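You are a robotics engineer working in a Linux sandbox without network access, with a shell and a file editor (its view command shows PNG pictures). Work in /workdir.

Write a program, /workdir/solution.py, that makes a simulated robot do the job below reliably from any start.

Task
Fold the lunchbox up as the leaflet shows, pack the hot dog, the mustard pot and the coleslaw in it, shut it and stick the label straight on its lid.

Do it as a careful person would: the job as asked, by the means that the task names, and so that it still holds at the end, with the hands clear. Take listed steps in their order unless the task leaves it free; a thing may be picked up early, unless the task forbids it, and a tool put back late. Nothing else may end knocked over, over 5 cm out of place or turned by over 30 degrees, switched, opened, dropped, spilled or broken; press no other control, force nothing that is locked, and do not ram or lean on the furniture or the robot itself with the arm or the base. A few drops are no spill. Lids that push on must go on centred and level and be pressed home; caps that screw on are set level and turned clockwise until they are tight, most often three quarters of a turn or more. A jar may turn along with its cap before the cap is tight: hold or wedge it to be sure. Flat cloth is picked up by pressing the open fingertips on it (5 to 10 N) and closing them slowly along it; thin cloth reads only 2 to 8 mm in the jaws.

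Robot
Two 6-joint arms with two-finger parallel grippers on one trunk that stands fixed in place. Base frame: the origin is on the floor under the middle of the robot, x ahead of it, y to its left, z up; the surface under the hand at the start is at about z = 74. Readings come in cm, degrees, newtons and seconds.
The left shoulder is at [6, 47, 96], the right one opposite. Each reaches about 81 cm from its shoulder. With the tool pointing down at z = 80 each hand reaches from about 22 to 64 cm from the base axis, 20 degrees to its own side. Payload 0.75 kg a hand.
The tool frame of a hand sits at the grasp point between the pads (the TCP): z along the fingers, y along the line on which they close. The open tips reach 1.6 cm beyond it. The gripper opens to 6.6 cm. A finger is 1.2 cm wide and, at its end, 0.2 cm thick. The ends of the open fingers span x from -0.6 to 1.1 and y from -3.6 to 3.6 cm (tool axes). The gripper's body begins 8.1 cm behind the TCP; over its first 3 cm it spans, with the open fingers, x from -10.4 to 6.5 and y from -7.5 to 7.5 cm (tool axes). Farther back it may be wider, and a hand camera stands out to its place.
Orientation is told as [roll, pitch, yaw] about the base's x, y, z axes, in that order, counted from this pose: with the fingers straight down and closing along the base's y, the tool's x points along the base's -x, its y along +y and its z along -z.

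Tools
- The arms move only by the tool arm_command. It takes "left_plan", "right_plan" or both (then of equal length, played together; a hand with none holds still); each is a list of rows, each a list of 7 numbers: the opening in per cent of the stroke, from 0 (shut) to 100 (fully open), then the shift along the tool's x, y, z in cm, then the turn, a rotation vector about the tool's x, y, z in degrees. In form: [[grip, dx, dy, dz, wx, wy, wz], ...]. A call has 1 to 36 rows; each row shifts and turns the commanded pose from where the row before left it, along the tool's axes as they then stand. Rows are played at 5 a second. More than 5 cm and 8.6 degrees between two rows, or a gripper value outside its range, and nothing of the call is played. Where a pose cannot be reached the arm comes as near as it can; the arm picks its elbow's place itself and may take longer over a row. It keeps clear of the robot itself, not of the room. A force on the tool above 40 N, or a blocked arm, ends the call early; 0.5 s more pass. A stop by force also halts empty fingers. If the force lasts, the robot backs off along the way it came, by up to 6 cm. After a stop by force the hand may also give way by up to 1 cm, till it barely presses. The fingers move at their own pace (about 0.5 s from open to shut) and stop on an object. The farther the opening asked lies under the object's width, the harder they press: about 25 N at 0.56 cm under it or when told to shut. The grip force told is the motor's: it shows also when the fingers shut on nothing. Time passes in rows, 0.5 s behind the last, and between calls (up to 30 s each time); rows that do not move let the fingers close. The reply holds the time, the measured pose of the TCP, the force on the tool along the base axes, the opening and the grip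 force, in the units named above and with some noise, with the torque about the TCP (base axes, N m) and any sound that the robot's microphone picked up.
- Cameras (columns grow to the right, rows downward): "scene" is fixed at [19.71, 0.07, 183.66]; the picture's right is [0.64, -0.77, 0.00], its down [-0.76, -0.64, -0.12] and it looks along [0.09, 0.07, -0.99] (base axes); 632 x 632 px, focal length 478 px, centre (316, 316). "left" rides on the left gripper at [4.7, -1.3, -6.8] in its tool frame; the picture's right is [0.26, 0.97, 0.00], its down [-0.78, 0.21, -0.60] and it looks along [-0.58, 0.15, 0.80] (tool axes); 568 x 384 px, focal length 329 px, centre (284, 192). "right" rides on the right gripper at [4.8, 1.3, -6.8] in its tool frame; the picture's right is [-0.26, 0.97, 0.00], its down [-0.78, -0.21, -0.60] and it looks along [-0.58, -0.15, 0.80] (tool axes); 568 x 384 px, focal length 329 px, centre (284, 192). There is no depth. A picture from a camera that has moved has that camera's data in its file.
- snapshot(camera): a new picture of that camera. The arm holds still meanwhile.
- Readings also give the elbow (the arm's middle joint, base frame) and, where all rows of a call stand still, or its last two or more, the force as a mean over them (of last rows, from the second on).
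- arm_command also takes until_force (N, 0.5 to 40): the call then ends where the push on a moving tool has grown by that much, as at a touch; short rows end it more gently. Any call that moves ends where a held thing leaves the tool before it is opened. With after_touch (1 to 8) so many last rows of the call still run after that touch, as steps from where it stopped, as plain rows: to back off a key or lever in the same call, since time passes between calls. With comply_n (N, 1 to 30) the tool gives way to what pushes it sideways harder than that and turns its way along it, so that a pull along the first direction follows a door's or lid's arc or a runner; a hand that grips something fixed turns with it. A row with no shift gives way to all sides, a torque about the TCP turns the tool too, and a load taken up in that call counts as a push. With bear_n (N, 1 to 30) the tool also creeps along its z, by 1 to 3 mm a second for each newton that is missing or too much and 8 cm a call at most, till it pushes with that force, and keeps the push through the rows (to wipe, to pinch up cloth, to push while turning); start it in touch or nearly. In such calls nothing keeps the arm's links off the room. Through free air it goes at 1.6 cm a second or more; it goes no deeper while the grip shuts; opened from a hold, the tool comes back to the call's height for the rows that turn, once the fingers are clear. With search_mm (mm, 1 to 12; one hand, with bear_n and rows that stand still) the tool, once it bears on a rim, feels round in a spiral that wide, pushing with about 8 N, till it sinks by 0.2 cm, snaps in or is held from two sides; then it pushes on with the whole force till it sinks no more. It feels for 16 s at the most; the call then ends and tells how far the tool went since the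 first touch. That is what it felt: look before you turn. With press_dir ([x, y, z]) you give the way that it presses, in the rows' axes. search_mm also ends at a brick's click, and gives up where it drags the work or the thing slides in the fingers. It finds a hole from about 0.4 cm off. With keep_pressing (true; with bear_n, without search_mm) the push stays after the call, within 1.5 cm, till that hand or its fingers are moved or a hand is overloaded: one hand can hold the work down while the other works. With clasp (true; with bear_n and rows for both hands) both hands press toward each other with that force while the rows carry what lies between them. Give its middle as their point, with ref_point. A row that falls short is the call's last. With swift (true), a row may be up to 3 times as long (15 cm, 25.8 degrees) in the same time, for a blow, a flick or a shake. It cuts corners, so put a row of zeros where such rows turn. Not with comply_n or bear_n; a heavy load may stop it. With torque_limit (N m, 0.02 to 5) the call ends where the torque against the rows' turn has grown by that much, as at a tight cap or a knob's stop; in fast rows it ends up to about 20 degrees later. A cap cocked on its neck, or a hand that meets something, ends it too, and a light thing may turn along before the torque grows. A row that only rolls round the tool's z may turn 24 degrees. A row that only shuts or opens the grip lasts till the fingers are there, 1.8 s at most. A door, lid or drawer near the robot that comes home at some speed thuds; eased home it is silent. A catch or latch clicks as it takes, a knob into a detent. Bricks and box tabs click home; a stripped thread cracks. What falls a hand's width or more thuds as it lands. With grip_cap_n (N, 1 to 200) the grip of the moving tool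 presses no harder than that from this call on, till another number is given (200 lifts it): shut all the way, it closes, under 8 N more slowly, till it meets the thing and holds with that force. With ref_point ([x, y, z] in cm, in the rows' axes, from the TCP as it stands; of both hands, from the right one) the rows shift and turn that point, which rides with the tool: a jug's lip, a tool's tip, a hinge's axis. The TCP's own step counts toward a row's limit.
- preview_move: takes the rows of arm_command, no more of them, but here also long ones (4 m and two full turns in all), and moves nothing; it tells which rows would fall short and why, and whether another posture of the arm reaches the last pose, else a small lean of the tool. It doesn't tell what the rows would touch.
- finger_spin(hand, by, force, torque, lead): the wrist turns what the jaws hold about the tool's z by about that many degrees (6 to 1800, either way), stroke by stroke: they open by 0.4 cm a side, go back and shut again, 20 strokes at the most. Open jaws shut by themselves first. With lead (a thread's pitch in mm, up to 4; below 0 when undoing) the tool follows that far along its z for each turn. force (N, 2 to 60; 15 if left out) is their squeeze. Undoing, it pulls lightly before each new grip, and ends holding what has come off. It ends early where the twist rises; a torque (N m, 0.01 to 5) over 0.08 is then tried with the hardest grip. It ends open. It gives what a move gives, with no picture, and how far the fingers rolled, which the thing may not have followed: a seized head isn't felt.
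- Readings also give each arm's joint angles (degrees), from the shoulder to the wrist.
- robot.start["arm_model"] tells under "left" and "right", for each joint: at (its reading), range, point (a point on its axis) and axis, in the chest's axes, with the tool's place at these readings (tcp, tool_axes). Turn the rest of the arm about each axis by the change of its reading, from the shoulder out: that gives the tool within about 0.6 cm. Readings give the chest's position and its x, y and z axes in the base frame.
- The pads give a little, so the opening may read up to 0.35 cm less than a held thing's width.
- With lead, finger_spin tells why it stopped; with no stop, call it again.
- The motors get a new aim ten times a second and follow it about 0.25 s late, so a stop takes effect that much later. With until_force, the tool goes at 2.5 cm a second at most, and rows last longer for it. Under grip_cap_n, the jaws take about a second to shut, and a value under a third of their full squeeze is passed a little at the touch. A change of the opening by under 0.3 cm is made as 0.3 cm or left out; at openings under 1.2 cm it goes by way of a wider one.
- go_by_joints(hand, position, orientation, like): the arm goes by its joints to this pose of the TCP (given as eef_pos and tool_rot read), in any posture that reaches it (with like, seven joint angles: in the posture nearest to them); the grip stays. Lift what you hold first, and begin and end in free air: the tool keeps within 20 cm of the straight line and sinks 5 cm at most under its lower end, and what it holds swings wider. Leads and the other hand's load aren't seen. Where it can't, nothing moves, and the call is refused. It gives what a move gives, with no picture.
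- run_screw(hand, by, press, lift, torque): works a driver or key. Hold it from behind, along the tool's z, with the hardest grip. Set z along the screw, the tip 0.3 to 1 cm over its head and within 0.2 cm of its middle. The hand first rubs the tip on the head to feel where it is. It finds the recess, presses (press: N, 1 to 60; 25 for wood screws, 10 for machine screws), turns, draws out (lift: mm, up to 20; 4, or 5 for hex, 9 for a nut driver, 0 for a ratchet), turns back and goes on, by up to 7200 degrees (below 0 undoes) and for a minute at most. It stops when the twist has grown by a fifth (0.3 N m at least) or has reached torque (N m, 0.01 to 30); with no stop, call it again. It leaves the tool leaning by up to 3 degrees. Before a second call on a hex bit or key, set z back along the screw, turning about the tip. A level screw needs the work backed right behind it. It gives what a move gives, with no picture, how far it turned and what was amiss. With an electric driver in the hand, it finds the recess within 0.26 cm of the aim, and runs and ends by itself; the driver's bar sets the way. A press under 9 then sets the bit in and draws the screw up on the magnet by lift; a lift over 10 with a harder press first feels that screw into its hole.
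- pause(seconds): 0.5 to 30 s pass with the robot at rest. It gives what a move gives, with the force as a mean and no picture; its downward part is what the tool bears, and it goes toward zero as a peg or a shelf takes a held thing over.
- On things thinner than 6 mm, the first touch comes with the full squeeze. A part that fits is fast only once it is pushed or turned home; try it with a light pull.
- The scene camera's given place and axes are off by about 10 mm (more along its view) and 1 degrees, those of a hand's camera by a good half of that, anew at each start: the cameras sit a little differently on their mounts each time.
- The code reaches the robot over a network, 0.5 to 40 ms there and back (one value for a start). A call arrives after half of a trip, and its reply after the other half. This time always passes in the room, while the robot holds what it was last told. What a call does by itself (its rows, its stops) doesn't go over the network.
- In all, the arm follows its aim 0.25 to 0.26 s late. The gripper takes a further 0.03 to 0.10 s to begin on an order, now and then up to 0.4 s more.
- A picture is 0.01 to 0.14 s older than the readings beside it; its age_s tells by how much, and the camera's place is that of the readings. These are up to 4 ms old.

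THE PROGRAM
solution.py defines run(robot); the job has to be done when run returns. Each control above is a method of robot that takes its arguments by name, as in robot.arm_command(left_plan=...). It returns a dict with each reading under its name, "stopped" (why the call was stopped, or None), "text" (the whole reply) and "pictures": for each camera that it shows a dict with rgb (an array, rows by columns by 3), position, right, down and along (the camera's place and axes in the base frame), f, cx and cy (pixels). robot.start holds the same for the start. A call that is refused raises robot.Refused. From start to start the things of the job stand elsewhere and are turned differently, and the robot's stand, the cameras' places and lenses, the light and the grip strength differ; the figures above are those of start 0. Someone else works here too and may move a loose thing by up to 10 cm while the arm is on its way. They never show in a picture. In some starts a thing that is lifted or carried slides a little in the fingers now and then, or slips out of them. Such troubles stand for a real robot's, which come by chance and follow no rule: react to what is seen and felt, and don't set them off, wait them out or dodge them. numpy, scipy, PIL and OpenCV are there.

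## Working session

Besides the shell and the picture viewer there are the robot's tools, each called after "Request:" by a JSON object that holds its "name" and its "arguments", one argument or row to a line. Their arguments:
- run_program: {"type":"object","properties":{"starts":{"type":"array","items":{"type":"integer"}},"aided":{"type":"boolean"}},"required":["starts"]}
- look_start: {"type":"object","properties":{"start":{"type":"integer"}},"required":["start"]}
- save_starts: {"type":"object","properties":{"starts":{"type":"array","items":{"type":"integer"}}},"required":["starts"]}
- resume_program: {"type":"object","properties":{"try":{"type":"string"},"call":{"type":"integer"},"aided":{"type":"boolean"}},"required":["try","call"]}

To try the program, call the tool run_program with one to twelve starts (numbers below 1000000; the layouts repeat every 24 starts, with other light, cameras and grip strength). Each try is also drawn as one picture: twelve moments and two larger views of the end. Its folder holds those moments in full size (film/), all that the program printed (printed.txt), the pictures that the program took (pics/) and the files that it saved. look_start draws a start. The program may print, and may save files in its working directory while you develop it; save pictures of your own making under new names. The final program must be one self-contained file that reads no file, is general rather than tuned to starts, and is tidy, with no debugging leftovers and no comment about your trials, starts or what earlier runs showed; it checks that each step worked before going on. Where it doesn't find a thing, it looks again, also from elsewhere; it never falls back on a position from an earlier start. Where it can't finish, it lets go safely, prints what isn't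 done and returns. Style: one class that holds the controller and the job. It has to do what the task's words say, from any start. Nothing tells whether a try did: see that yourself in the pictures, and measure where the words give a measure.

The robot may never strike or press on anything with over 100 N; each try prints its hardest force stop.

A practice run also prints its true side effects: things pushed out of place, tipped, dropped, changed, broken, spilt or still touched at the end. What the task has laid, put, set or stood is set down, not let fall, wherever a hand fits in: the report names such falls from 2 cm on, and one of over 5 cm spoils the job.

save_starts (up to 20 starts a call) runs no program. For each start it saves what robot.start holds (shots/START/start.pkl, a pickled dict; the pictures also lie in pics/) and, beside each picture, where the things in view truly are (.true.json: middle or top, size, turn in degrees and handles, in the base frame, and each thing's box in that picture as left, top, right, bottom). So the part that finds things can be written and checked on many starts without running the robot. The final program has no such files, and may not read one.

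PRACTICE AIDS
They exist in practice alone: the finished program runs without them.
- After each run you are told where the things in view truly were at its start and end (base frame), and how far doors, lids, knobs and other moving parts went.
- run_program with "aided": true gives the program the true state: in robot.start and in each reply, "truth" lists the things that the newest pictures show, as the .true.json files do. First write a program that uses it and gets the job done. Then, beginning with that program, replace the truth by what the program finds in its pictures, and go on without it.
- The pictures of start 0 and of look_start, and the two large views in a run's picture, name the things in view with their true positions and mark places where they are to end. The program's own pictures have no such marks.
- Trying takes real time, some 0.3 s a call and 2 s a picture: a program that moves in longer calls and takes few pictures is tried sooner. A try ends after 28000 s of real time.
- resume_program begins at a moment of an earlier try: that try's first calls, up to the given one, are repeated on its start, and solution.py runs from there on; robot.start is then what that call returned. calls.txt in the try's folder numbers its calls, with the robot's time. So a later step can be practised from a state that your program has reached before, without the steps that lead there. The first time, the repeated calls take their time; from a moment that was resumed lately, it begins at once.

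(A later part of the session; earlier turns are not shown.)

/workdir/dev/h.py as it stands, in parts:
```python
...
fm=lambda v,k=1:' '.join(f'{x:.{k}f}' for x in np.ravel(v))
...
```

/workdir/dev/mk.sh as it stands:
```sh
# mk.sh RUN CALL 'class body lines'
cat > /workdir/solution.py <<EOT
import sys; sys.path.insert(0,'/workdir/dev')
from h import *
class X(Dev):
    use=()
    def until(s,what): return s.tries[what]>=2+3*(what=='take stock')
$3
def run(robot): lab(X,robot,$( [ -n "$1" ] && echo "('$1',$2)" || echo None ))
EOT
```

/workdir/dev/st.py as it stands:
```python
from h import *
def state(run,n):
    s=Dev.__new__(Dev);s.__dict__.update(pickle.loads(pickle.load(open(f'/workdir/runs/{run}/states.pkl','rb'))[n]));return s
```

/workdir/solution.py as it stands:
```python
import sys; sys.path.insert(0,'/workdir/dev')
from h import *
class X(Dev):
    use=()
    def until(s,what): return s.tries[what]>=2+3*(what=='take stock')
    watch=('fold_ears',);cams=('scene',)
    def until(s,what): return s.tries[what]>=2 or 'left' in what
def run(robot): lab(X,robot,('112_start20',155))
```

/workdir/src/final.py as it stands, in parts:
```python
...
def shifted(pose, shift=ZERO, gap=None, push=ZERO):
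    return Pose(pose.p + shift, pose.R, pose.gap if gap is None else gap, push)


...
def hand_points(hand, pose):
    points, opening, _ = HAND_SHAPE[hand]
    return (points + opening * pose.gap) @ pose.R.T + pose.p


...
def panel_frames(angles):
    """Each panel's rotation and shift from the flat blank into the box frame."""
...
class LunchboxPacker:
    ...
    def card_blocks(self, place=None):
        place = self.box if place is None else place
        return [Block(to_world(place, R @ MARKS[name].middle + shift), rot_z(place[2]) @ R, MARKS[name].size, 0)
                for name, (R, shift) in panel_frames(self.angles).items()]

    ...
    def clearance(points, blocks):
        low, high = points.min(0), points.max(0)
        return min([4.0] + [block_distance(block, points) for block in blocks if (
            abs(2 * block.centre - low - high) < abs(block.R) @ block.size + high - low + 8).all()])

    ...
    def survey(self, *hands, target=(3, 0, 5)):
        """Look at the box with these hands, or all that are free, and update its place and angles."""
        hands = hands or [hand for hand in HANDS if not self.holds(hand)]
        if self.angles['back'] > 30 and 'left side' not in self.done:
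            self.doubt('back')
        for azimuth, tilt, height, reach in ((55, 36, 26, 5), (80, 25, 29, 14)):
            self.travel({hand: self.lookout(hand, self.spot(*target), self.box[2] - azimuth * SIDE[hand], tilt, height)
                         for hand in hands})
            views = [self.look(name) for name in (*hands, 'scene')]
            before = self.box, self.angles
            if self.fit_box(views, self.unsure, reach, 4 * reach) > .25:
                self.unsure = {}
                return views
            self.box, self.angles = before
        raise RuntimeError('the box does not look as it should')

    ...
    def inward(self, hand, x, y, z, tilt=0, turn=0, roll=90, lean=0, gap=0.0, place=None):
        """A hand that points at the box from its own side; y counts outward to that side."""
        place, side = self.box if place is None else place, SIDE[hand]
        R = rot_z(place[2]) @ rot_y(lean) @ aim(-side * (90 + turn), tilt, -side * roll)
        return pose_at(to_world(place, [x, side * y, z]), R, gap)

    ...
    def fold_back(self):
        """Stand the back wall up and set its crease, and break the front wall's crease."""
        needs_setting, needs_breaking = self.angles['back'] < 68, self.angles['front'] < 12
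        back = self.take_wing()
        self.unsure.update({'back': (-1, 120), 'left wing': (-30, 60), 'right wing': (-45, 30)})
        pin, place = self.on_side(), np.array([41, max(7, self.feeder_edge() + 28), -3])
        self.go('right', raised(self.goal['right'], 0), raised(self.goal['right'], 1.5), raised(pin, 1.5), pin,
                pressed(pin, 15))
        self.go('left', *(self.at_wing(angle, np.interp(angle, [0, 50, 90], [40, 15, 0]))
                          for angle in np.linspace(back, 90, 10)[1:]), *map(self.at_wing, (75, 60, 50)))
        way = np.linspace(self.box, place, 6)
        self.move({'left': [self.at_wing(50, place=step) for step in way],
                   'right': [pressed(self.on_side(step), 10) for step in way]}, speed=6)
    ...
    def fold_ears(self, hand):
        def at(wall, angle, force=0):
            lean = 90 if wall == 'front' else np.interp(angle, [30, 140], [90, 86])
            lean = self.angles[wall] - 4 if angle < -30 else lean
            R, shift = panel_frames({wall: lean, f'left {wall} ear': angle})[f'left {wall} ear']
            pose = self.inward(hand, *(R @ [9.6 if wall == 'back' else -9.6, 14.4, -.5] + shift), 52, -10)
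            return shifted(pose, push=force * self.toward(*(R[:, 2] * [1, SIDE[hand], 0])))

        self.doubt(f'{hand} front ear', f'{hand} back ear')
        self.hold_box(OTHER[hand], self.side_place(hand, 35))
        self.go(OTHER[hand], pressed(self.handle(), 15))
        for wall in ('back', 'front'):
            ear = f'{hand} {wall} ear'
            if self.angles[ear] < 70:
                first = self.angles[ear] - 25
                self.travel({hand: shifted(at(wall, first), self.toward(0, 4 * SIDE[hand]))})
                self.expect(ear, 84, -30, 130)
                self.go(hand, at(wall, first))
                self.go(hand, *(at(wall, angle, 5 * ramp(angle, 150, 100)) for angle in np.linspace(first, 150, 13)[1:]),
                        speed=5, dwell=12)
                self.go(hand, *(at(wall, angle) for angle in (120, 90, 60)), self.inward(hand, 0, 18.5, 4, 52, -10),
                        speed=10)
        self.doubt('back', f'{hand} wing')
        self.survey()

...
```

```bash
cd /workdir/runs; grep -E "fold_ears|^%|fit" 113_start20/out.txt | sed -E 's/ +\[[0-9]+\] [0-9.]+ fold_ears:[0-9]+//; s/^% [0-9.]+ [-0-9.]+ [-0-9.]+/%/' | tr '\n' ' ' | cut -c1-2600
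```

```text
>hold_box:1357>travel:596 L(-6.6 4.1 9.0) e(-2 1 -0) F(2 -2 4) g5.02 >hold_box:1358 L(-6.7 4.1 5.0) e(-3 1 0) F(2 -2 5) g5.02 % -0.1 B=83 lFE=-12 lW=9 rFE=-12 >hold_box:1358 L(-6.6 4.2 4.0) e(-2 2 -0) F(3 -1 4) g5.02 % -0.1  >hold_box:1359>pinch:1045>grip:491 L(-6.6 4.1 3.9) e(-2 1 -1) F(-1 0 4) g0.20 % -0.3  >hold_box:1362>survey:933>travel:596 R(-5.5 -12.7 26.0) e(1 -0 0) F(-10 -14 -5) g6.57 * fit[165] q0.43 true(37.7 16.5 0.2) err(-0.0 -0.2 0.6) B=83 rFE=-12  L(-6.2 4.3 3.9) e(-1 2 -1) F(-2 2 19) g0.20 % -0.3  >travel:596 R(10.4 -16.9 2.5) e(1 -1 -2) F(-9 -7 5) g0.00  R(10.4 -12.9 2.5) e(1 -0 -2) F(-10 -10 6) g0.00 % -0.3 rBE=-16  R(8.2 -13.6 2.8) e(-6 1 -6) F(11 8 -7) g0.00 % -0.3 rBE=3  R(7.0 -13.9 2.9) e(-8 3 -4) F(12 9 -7) g0.00 % -0.4 B=87 rBE=12  R(5.8 -14.1 3.0) e(-7 3 -4) F(11 8 -8) g0.00 % -0.4 B=94 rBE=17  R(4.7 -14.1 3.1) e(-6 2 -2) F(11 7 -9) g0.00 % -0.4 rBE=29  R(3.4 -13.4 3.2) e(-8 4 -1) F(10 7 -8) g0.00 % -0.4 rBE=47  R(2.5 -12.7 3.4) e(-7 4 0) F(9 8 -8) g0.00 % -0.4 rBE=60  R(2.1 -11.5 3.7) e(-4 5 3) F(-5 -9 5) g0.00 % -0.4 rBE=74  R(1.9 -10.4 3.8) e(-3 4 3) F(-7 -11 4) g0.00 % -0.4 rBE=86  R(2.1 -9.2 3.9) e(-1 4 4) F(-6 -11 5) g0.00 % -0.4 B=90 rBE=101  R(2.5 -8.2 3.9) e(0 1 3) F(-8 -12 6) g0.00 % -0.4 rBE=116  R(3.2 -7.4 3.8) e(1 -1 2) F(-8 -11 6) g0.00 % -0.4 B=85 rBE=131  R(3.9 -6.5 3.6) e(-1 -0 1) F(-8 -7 5) g0.00 % -0.4 B=75 rBE=142  R(2.6 -8.2 3.5) e(0 0 -1) F(8 10 -8) g0.00 % -0.4 rBE=113  R(2.0 -10.5 3.6) e(-2 0 1) F(7 10 -8) g0.00 % -0.4 rBE=87  R(2.7 -12.5 3.4) e(-2 1 -1) F(7 10 -7) g0.00 % -0.4 rBE=79  R(-0.0 -18.4 4.1) e(-0 1 1) F(7 8 -8) g0.00 % -0.4  >travel:596 R(-9.8 -17.1 3.2) e(-0 1 1) F(-4 -7 5) g0.00  R(-9.9 -13.1 3.0) e(-2 1 -1) F(-4 -8 6) g0.00 % -0.4   R(-7.8 -14.1 3.3) e(7 -2 -1) F(-1 -0 -6) g0.00 % -0.4 rFE=-4  R(-6.8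 -14.5 3.5) e(6 -1 1) F(-6 -5 5) g0.00 % -0.4 rFE=6  R(-5.6 -14.6 3.5) e(6 -1 2) F(-6 -6 5) g0.00 % -0.4 rFE=17  R(-4.6 -14.3 3.6) e(4 -1 3) F(-7 -9 5) g0.00 % -0.4 rFE=29  R(-3.7 -13.6 3.6) e(3 0 3) F(-7 -9 4) g0.00 % -0.4 rFE=42  R(-2.8 -12.7 3.6) e(2 2 3) F(-7 -8 4) g0.00 % -0.4 rFE=56  R(-2.3 -11.5 3.7) e(1 3 4) F(-7 -10 4) g0.00 % -0.4 rFE=70  R(-2.1 -10.3 3.7) e(-1 4 3) F(-5 -10 6) g0.00 % -0.4 rFE=86  R(-2.2 -9.2 3.5) e(-2 3 2) F(-6 -10 6) g0.00 % -0.4 rFE=104  R(-2.4 -7.9 3.4) e(-1 4 0) F(-5 -9 6) g0.00 % -0.4 rFE=123  R(-2.9 -7.3 3.3) e(-0 0 -0) F(-4 -10 5) g0.00 % -0.4 rFE=136  R(-3.4 -6.5 3.3) e(4 -1 -0) F(-3 -9 5) g0.00 % -0.4 rFE=148  R(-2.4 -8.3 3.1) e(-1 -1 -2) F(7 11 -9) g0.00 % -0.4 rFE=118  R(-2.1 -10.5 3.2) e(-1 0 -2) F(6 9 -8) g0.00 % -0.4 rFE=83  R(-2.9 -12.6 3.4) e(-1 0 0) F
```

```bash
cd /workdir/dev; sed -e 's/5 \* ramp(angle, 150, 100)/0/' -e "s/self.angles\['back'\] > 30 and/False and/" ../src/final.py > /tmp/f1.py
sh mk.sh 112_start20 155 "    watch=('fold_ears',);cams=('scene','left');every=2;shown=1
    def hold_box(s,*a): s.watch=();super().hold_box(*a);s.watch=('fold_ears',)
    def expect(s,n,*a):
        if 'front' in n: raise Stop"; sed -i "1a import os;os.environ['FINAL']='/workdir/dev/f1.py'" ../solution.py; cp /tmp/f1.py f1.py
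```

```text
(no output)
```

Request:
{"name": "resume_program", "arguments": {
  "try": "112_start20",
  "call": 155,
  "aided": true
}}

```text
start 20: the program ran to its end; ended at 314 s after 18 calls; force stops 0; side effects: none; picture: runs/114_start20/film.png
truly, at the start (base frame, cm): lunchbox middle [26.5, 2.8, 74.1], turned -96.0 degrees; hot dog middle [32.2, 37.6, 75.8], turned 149.0 degrees; lunchbox inside top [26.9, 2.7, 74.3], turned -96.0 degrees; mustard pot middle [56.5, 33.5, 75.3], turned 33.0 degrees; coleslaw middle [48.8, 46.2, 75.7], turned -162.0 degrees; label middle [36.8, -27.8, 81.5], turned -66.0 degrees; lunchbox back wall middle [36.1, 1.8, 74.1], turned to -0.0 degrees (shut 90.0, open 0.0); lunchbox right outer wall middle [25.2, -10.7, 74.1], turned to 0.0 degrees (shut 90.0, open 0.0); lunchbox front wall middle [17.1, 3.7, 74.1], turned to 0.0 degrees (shut 90.0, open 0.0); lunchbox right back ear middle [34.6, -11.0, 74.1], turned to 0.0 degrees (shut 90.0, open 0.0); lunchbox right wall top middle [24.8, -14.2, 74.1], turned to 0.0 degrees (shut 90.0, open 0.0); lunchbox left outer wall middle [27.9, 16.2, 74.1], turned to 0.0 degrees (shut 90.0, open 0.0); lunchbox lid middle [45.4, 0.9, 74.1], turned to -0.0 degrees (shut 90.0, open 0.0); lunchbox left back ear middle [37.2, 14.6, 74.1], turned to 0.0 degrees (shut 90.0, open 0.0); lunchbox right inner wall middle [24.5, -17.6, 74.1], turned to 0.0 degrees (shut 90.0, open 0.0); lunchbox right lid wing middle [44.4, -10.6, 74.1], turned to 0.0 degrees (shut 90.0, open 0.0)
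truly, at the end (base frame, cm): lunchbox middle [37.6, 16.8, 74.1], turned -89.0 degrees; hot dog middle [38.3, 46.4, 75.8], turned -179.0 degrees; lunchbox inside top [38.0, 16.8, 74.3], turned -89.0 degrees; mustard pot middle [57.4, 46.6, 75.3], turned 34.0 degrees; coleslaw middle [49.2, 46.2, 75.7], turned -165.0 degrees; label middle [36.8, -27.8, 81.5], turned -66.0 degrees; lunchbox left lid wing middle [44.8, 28.4, 86.8], turned to 9.3 degrees (shut 90.0, open 0.0); lunchbox right lid wing middle [45.4, 5.3, 86.8], turned to 0.2 degrees (shut 90.0, open 0.0); lunchbox tuck flap middle [46.0, 16.9, 95.6], turned to 0.1 degrees (shut 90.0, open 0.0); lunchbox lid middle [45.3, 16.9, 86.6], turned to 2.0 degrees (shut 90.0, open 0.0); lunchbox right front ear middle [30.6, 3.9, 77.1], turned to -12.3 degrees (shut 90.0, open 0.0); lunchbox left front ear middle [30.3, 29.5, 77.1], turned to -12.2 degrees (shut 90.0, open 0.0); lunchbox right back ear middle [45.3, 4.2, 77.1], turned to -16.6 degrees (shut 90.0, open 0.0); lunchbox left back ear middle [45.0, 29.6, 77.1], turned to -16.6 degrees (shut 90.0, open 0.0); lunchbox front wall middle [31.1, 16.7, 77.3], turned to 87.6 degrees (shut 90.0, open 0.0); lunchbox right outer wall middle [37.7, 3.3, 74.2], turned to 0.1 degrees (shut 90.0, open 0.0)
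truly, parts that move: lunchbox back wall turns from 90 (shut) to 0 (open) degrees: -0 at the start, -0 to 83.3 on the way, 83.2 at the end; lunchbox right outer wall turns from 90 (shut) to 0 (open) degrees: 0 at the start, 0 to 0.1 on the way, 0.1 at the end; lunchbox front wall turns from 90 (shut) to 0 (open) degrees: 0 at the start, 0 to 89.2 on the way, 87.6 at the end; lunchbox right back ear turns from 90 (shut) to 0 (open) degrees: 0 at the start, -16.6 to 0 on the way, -16.6 at the end; lunchbox right wall top turns from 90 (shut) to 0 (open) degrees: 0 at the start, 0 to 0 on the way, 0 at the end; lunchbox left outer wall turns from 90 (shut) to 0 (open) degrees: 0 at the start, 0 to 0.4 on the way, 0.4 at the end; lunchbox lid turns from 90 (shut) to 0 (open) degrees: -0 at the start, -0 to 2 on the way, 2 at the end; lunchbox left back ear turns from 90 (shut) to 0 (open) degrees: 0 at the start, -16.6 to 0 on the way, -16.6 at the end
```

```bash
cd /workdir/runs; grep -E "fold_ears|^%|fit" 114_start20/out.txt | grep -v hold_box| sed -E 's/ +\[[0-9]+\] [0-9.]+ fold_ears:[0-9]+//; s/^% [0-9.]+ [-0-9.]+ [-0-9.]+/%/' | tr '\n' ' ' | cut -c1-2600
```

```text
* fit[161] q0.23 true(37.7 16.5 0.2) err(0.2 -0.1 0.1) rFE=-12 * fit[164] q0.22 true(37.7 16.5 0.2) err(0.3 -0.1 0.2) rFE=-12 * fit[173] q0.30 true(37.7 16.6 0.4) err(0.2 -0.0 0.1) rFE=-12 rBE=-17 
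```

View /workdir/v/see.png

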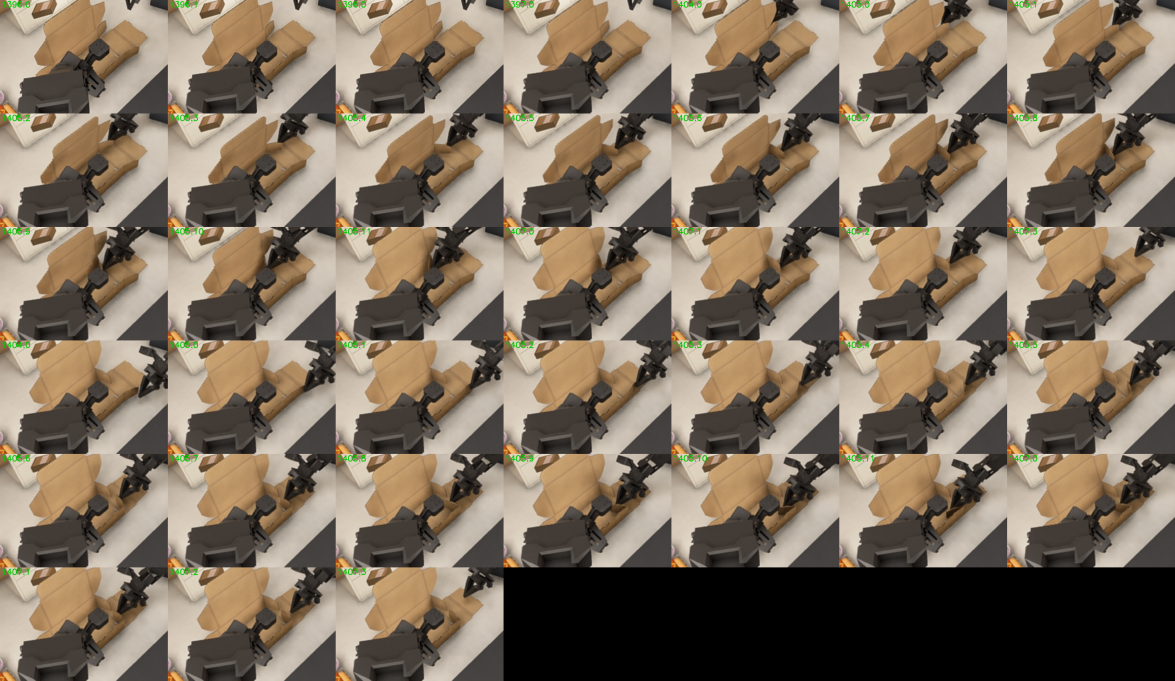

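```bash
cd /workdir/dev; cat > t3.py <<'EOF'
from st import *
s=state('112_start20',155);hand='right'
def at(angle,tilt,turn,roll):
    lean=np.interp(angle,[30,140],[90,86]);R,shift=panel_frames({'back':lean,'left back ear':angle})['left back ear']
    return s.inward(hand,*(R@[9.6,14.4,-.5]+shift),tilt,turn,roll)
N=list(PANELS);cut=HAND_SHAPE[hand][2][1]
for tilt,turn,roll in((52,-10,90),(52,-20,90),(58,-10,90),(58,-20,90),(58,-20,105),(62,-15,90)):
  for dB,lag in((0,0),(7,1.5)):
    o=[]
    for a in(-30,0,30,60,75,90,110,130,150):
        s.angles['back']=np.interp(a,[-30,20,90,130,150],[83,94,94,85,75])+dB;K=s.card_blocks();p=shifted(at(a,tilt,turn,roll),lag*np.array([.82,-.58,0]))
        P=hand_points(hand,p)[cut:];o.append(s.clearance(P,[K[N.index(k)] for k in('right wing','lid')]))
    print(tilt,turn,roll,dB,fm(o),'table',fm(hand_points(hand,at(-40,tilt,turn,roll))[:,2].min()-TABLE-.8))
EOF
python3 t3.py
```

```text
52 -10 90 0 2.0 3.0 2.8 1.7 0.8 0.1 1.1 1.7 1.0 table 2.4
52 -10 90 7 2.8 3.5 3.1 2.0 1.2 0.1 0.3 0.0 0.2 table 2.4
52 -20 90 0 2.0 2.9 2.9 2.3 1.4 0.8 1.8 2.4 1.8 table 2.4
52 -20 90 7 2.2 3.0 2.7 1.9 1.2 0.3 0.1 0.0 0.9 table 2.4
58 -10 90 0 3.3 4.0 4.0 3.0 2.1 1.0 1.3 1.9 1.8 table 1.4
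58 -10 90 7 3.9 4.0 4.0 3.3 2.4 1.3 0.0 0.2 0.3 table 1.4
58 -20 90 0 3.2 4.0 4.0 3.5 2.6 1.8 2.2 2.8 2.6 table 1.4
58 -20 90 7 3.3 4.0 3.9 3.2 2.4 1.5 0.6 -0.0 1.3 table 1.4
58 -20 105 0 3.0 3.9 4.0 3.7 3.1 2.1 1.3 1.2 2.5 table 0.9
58 -20 105 7 3.5 4.0 4.0 3.0 2.3 1.5 0.6 0.2 0.1 table 0.9
62 -15 90 0 4.0 4.0 4.0 4.0 3.1 2.2 2.0 2.5 2.7 table 0.6
62 -15 90 7 4.0 4.0 4.0 4.0 3.2 2.2 1.0 0.2 0.9 table 0.6
```

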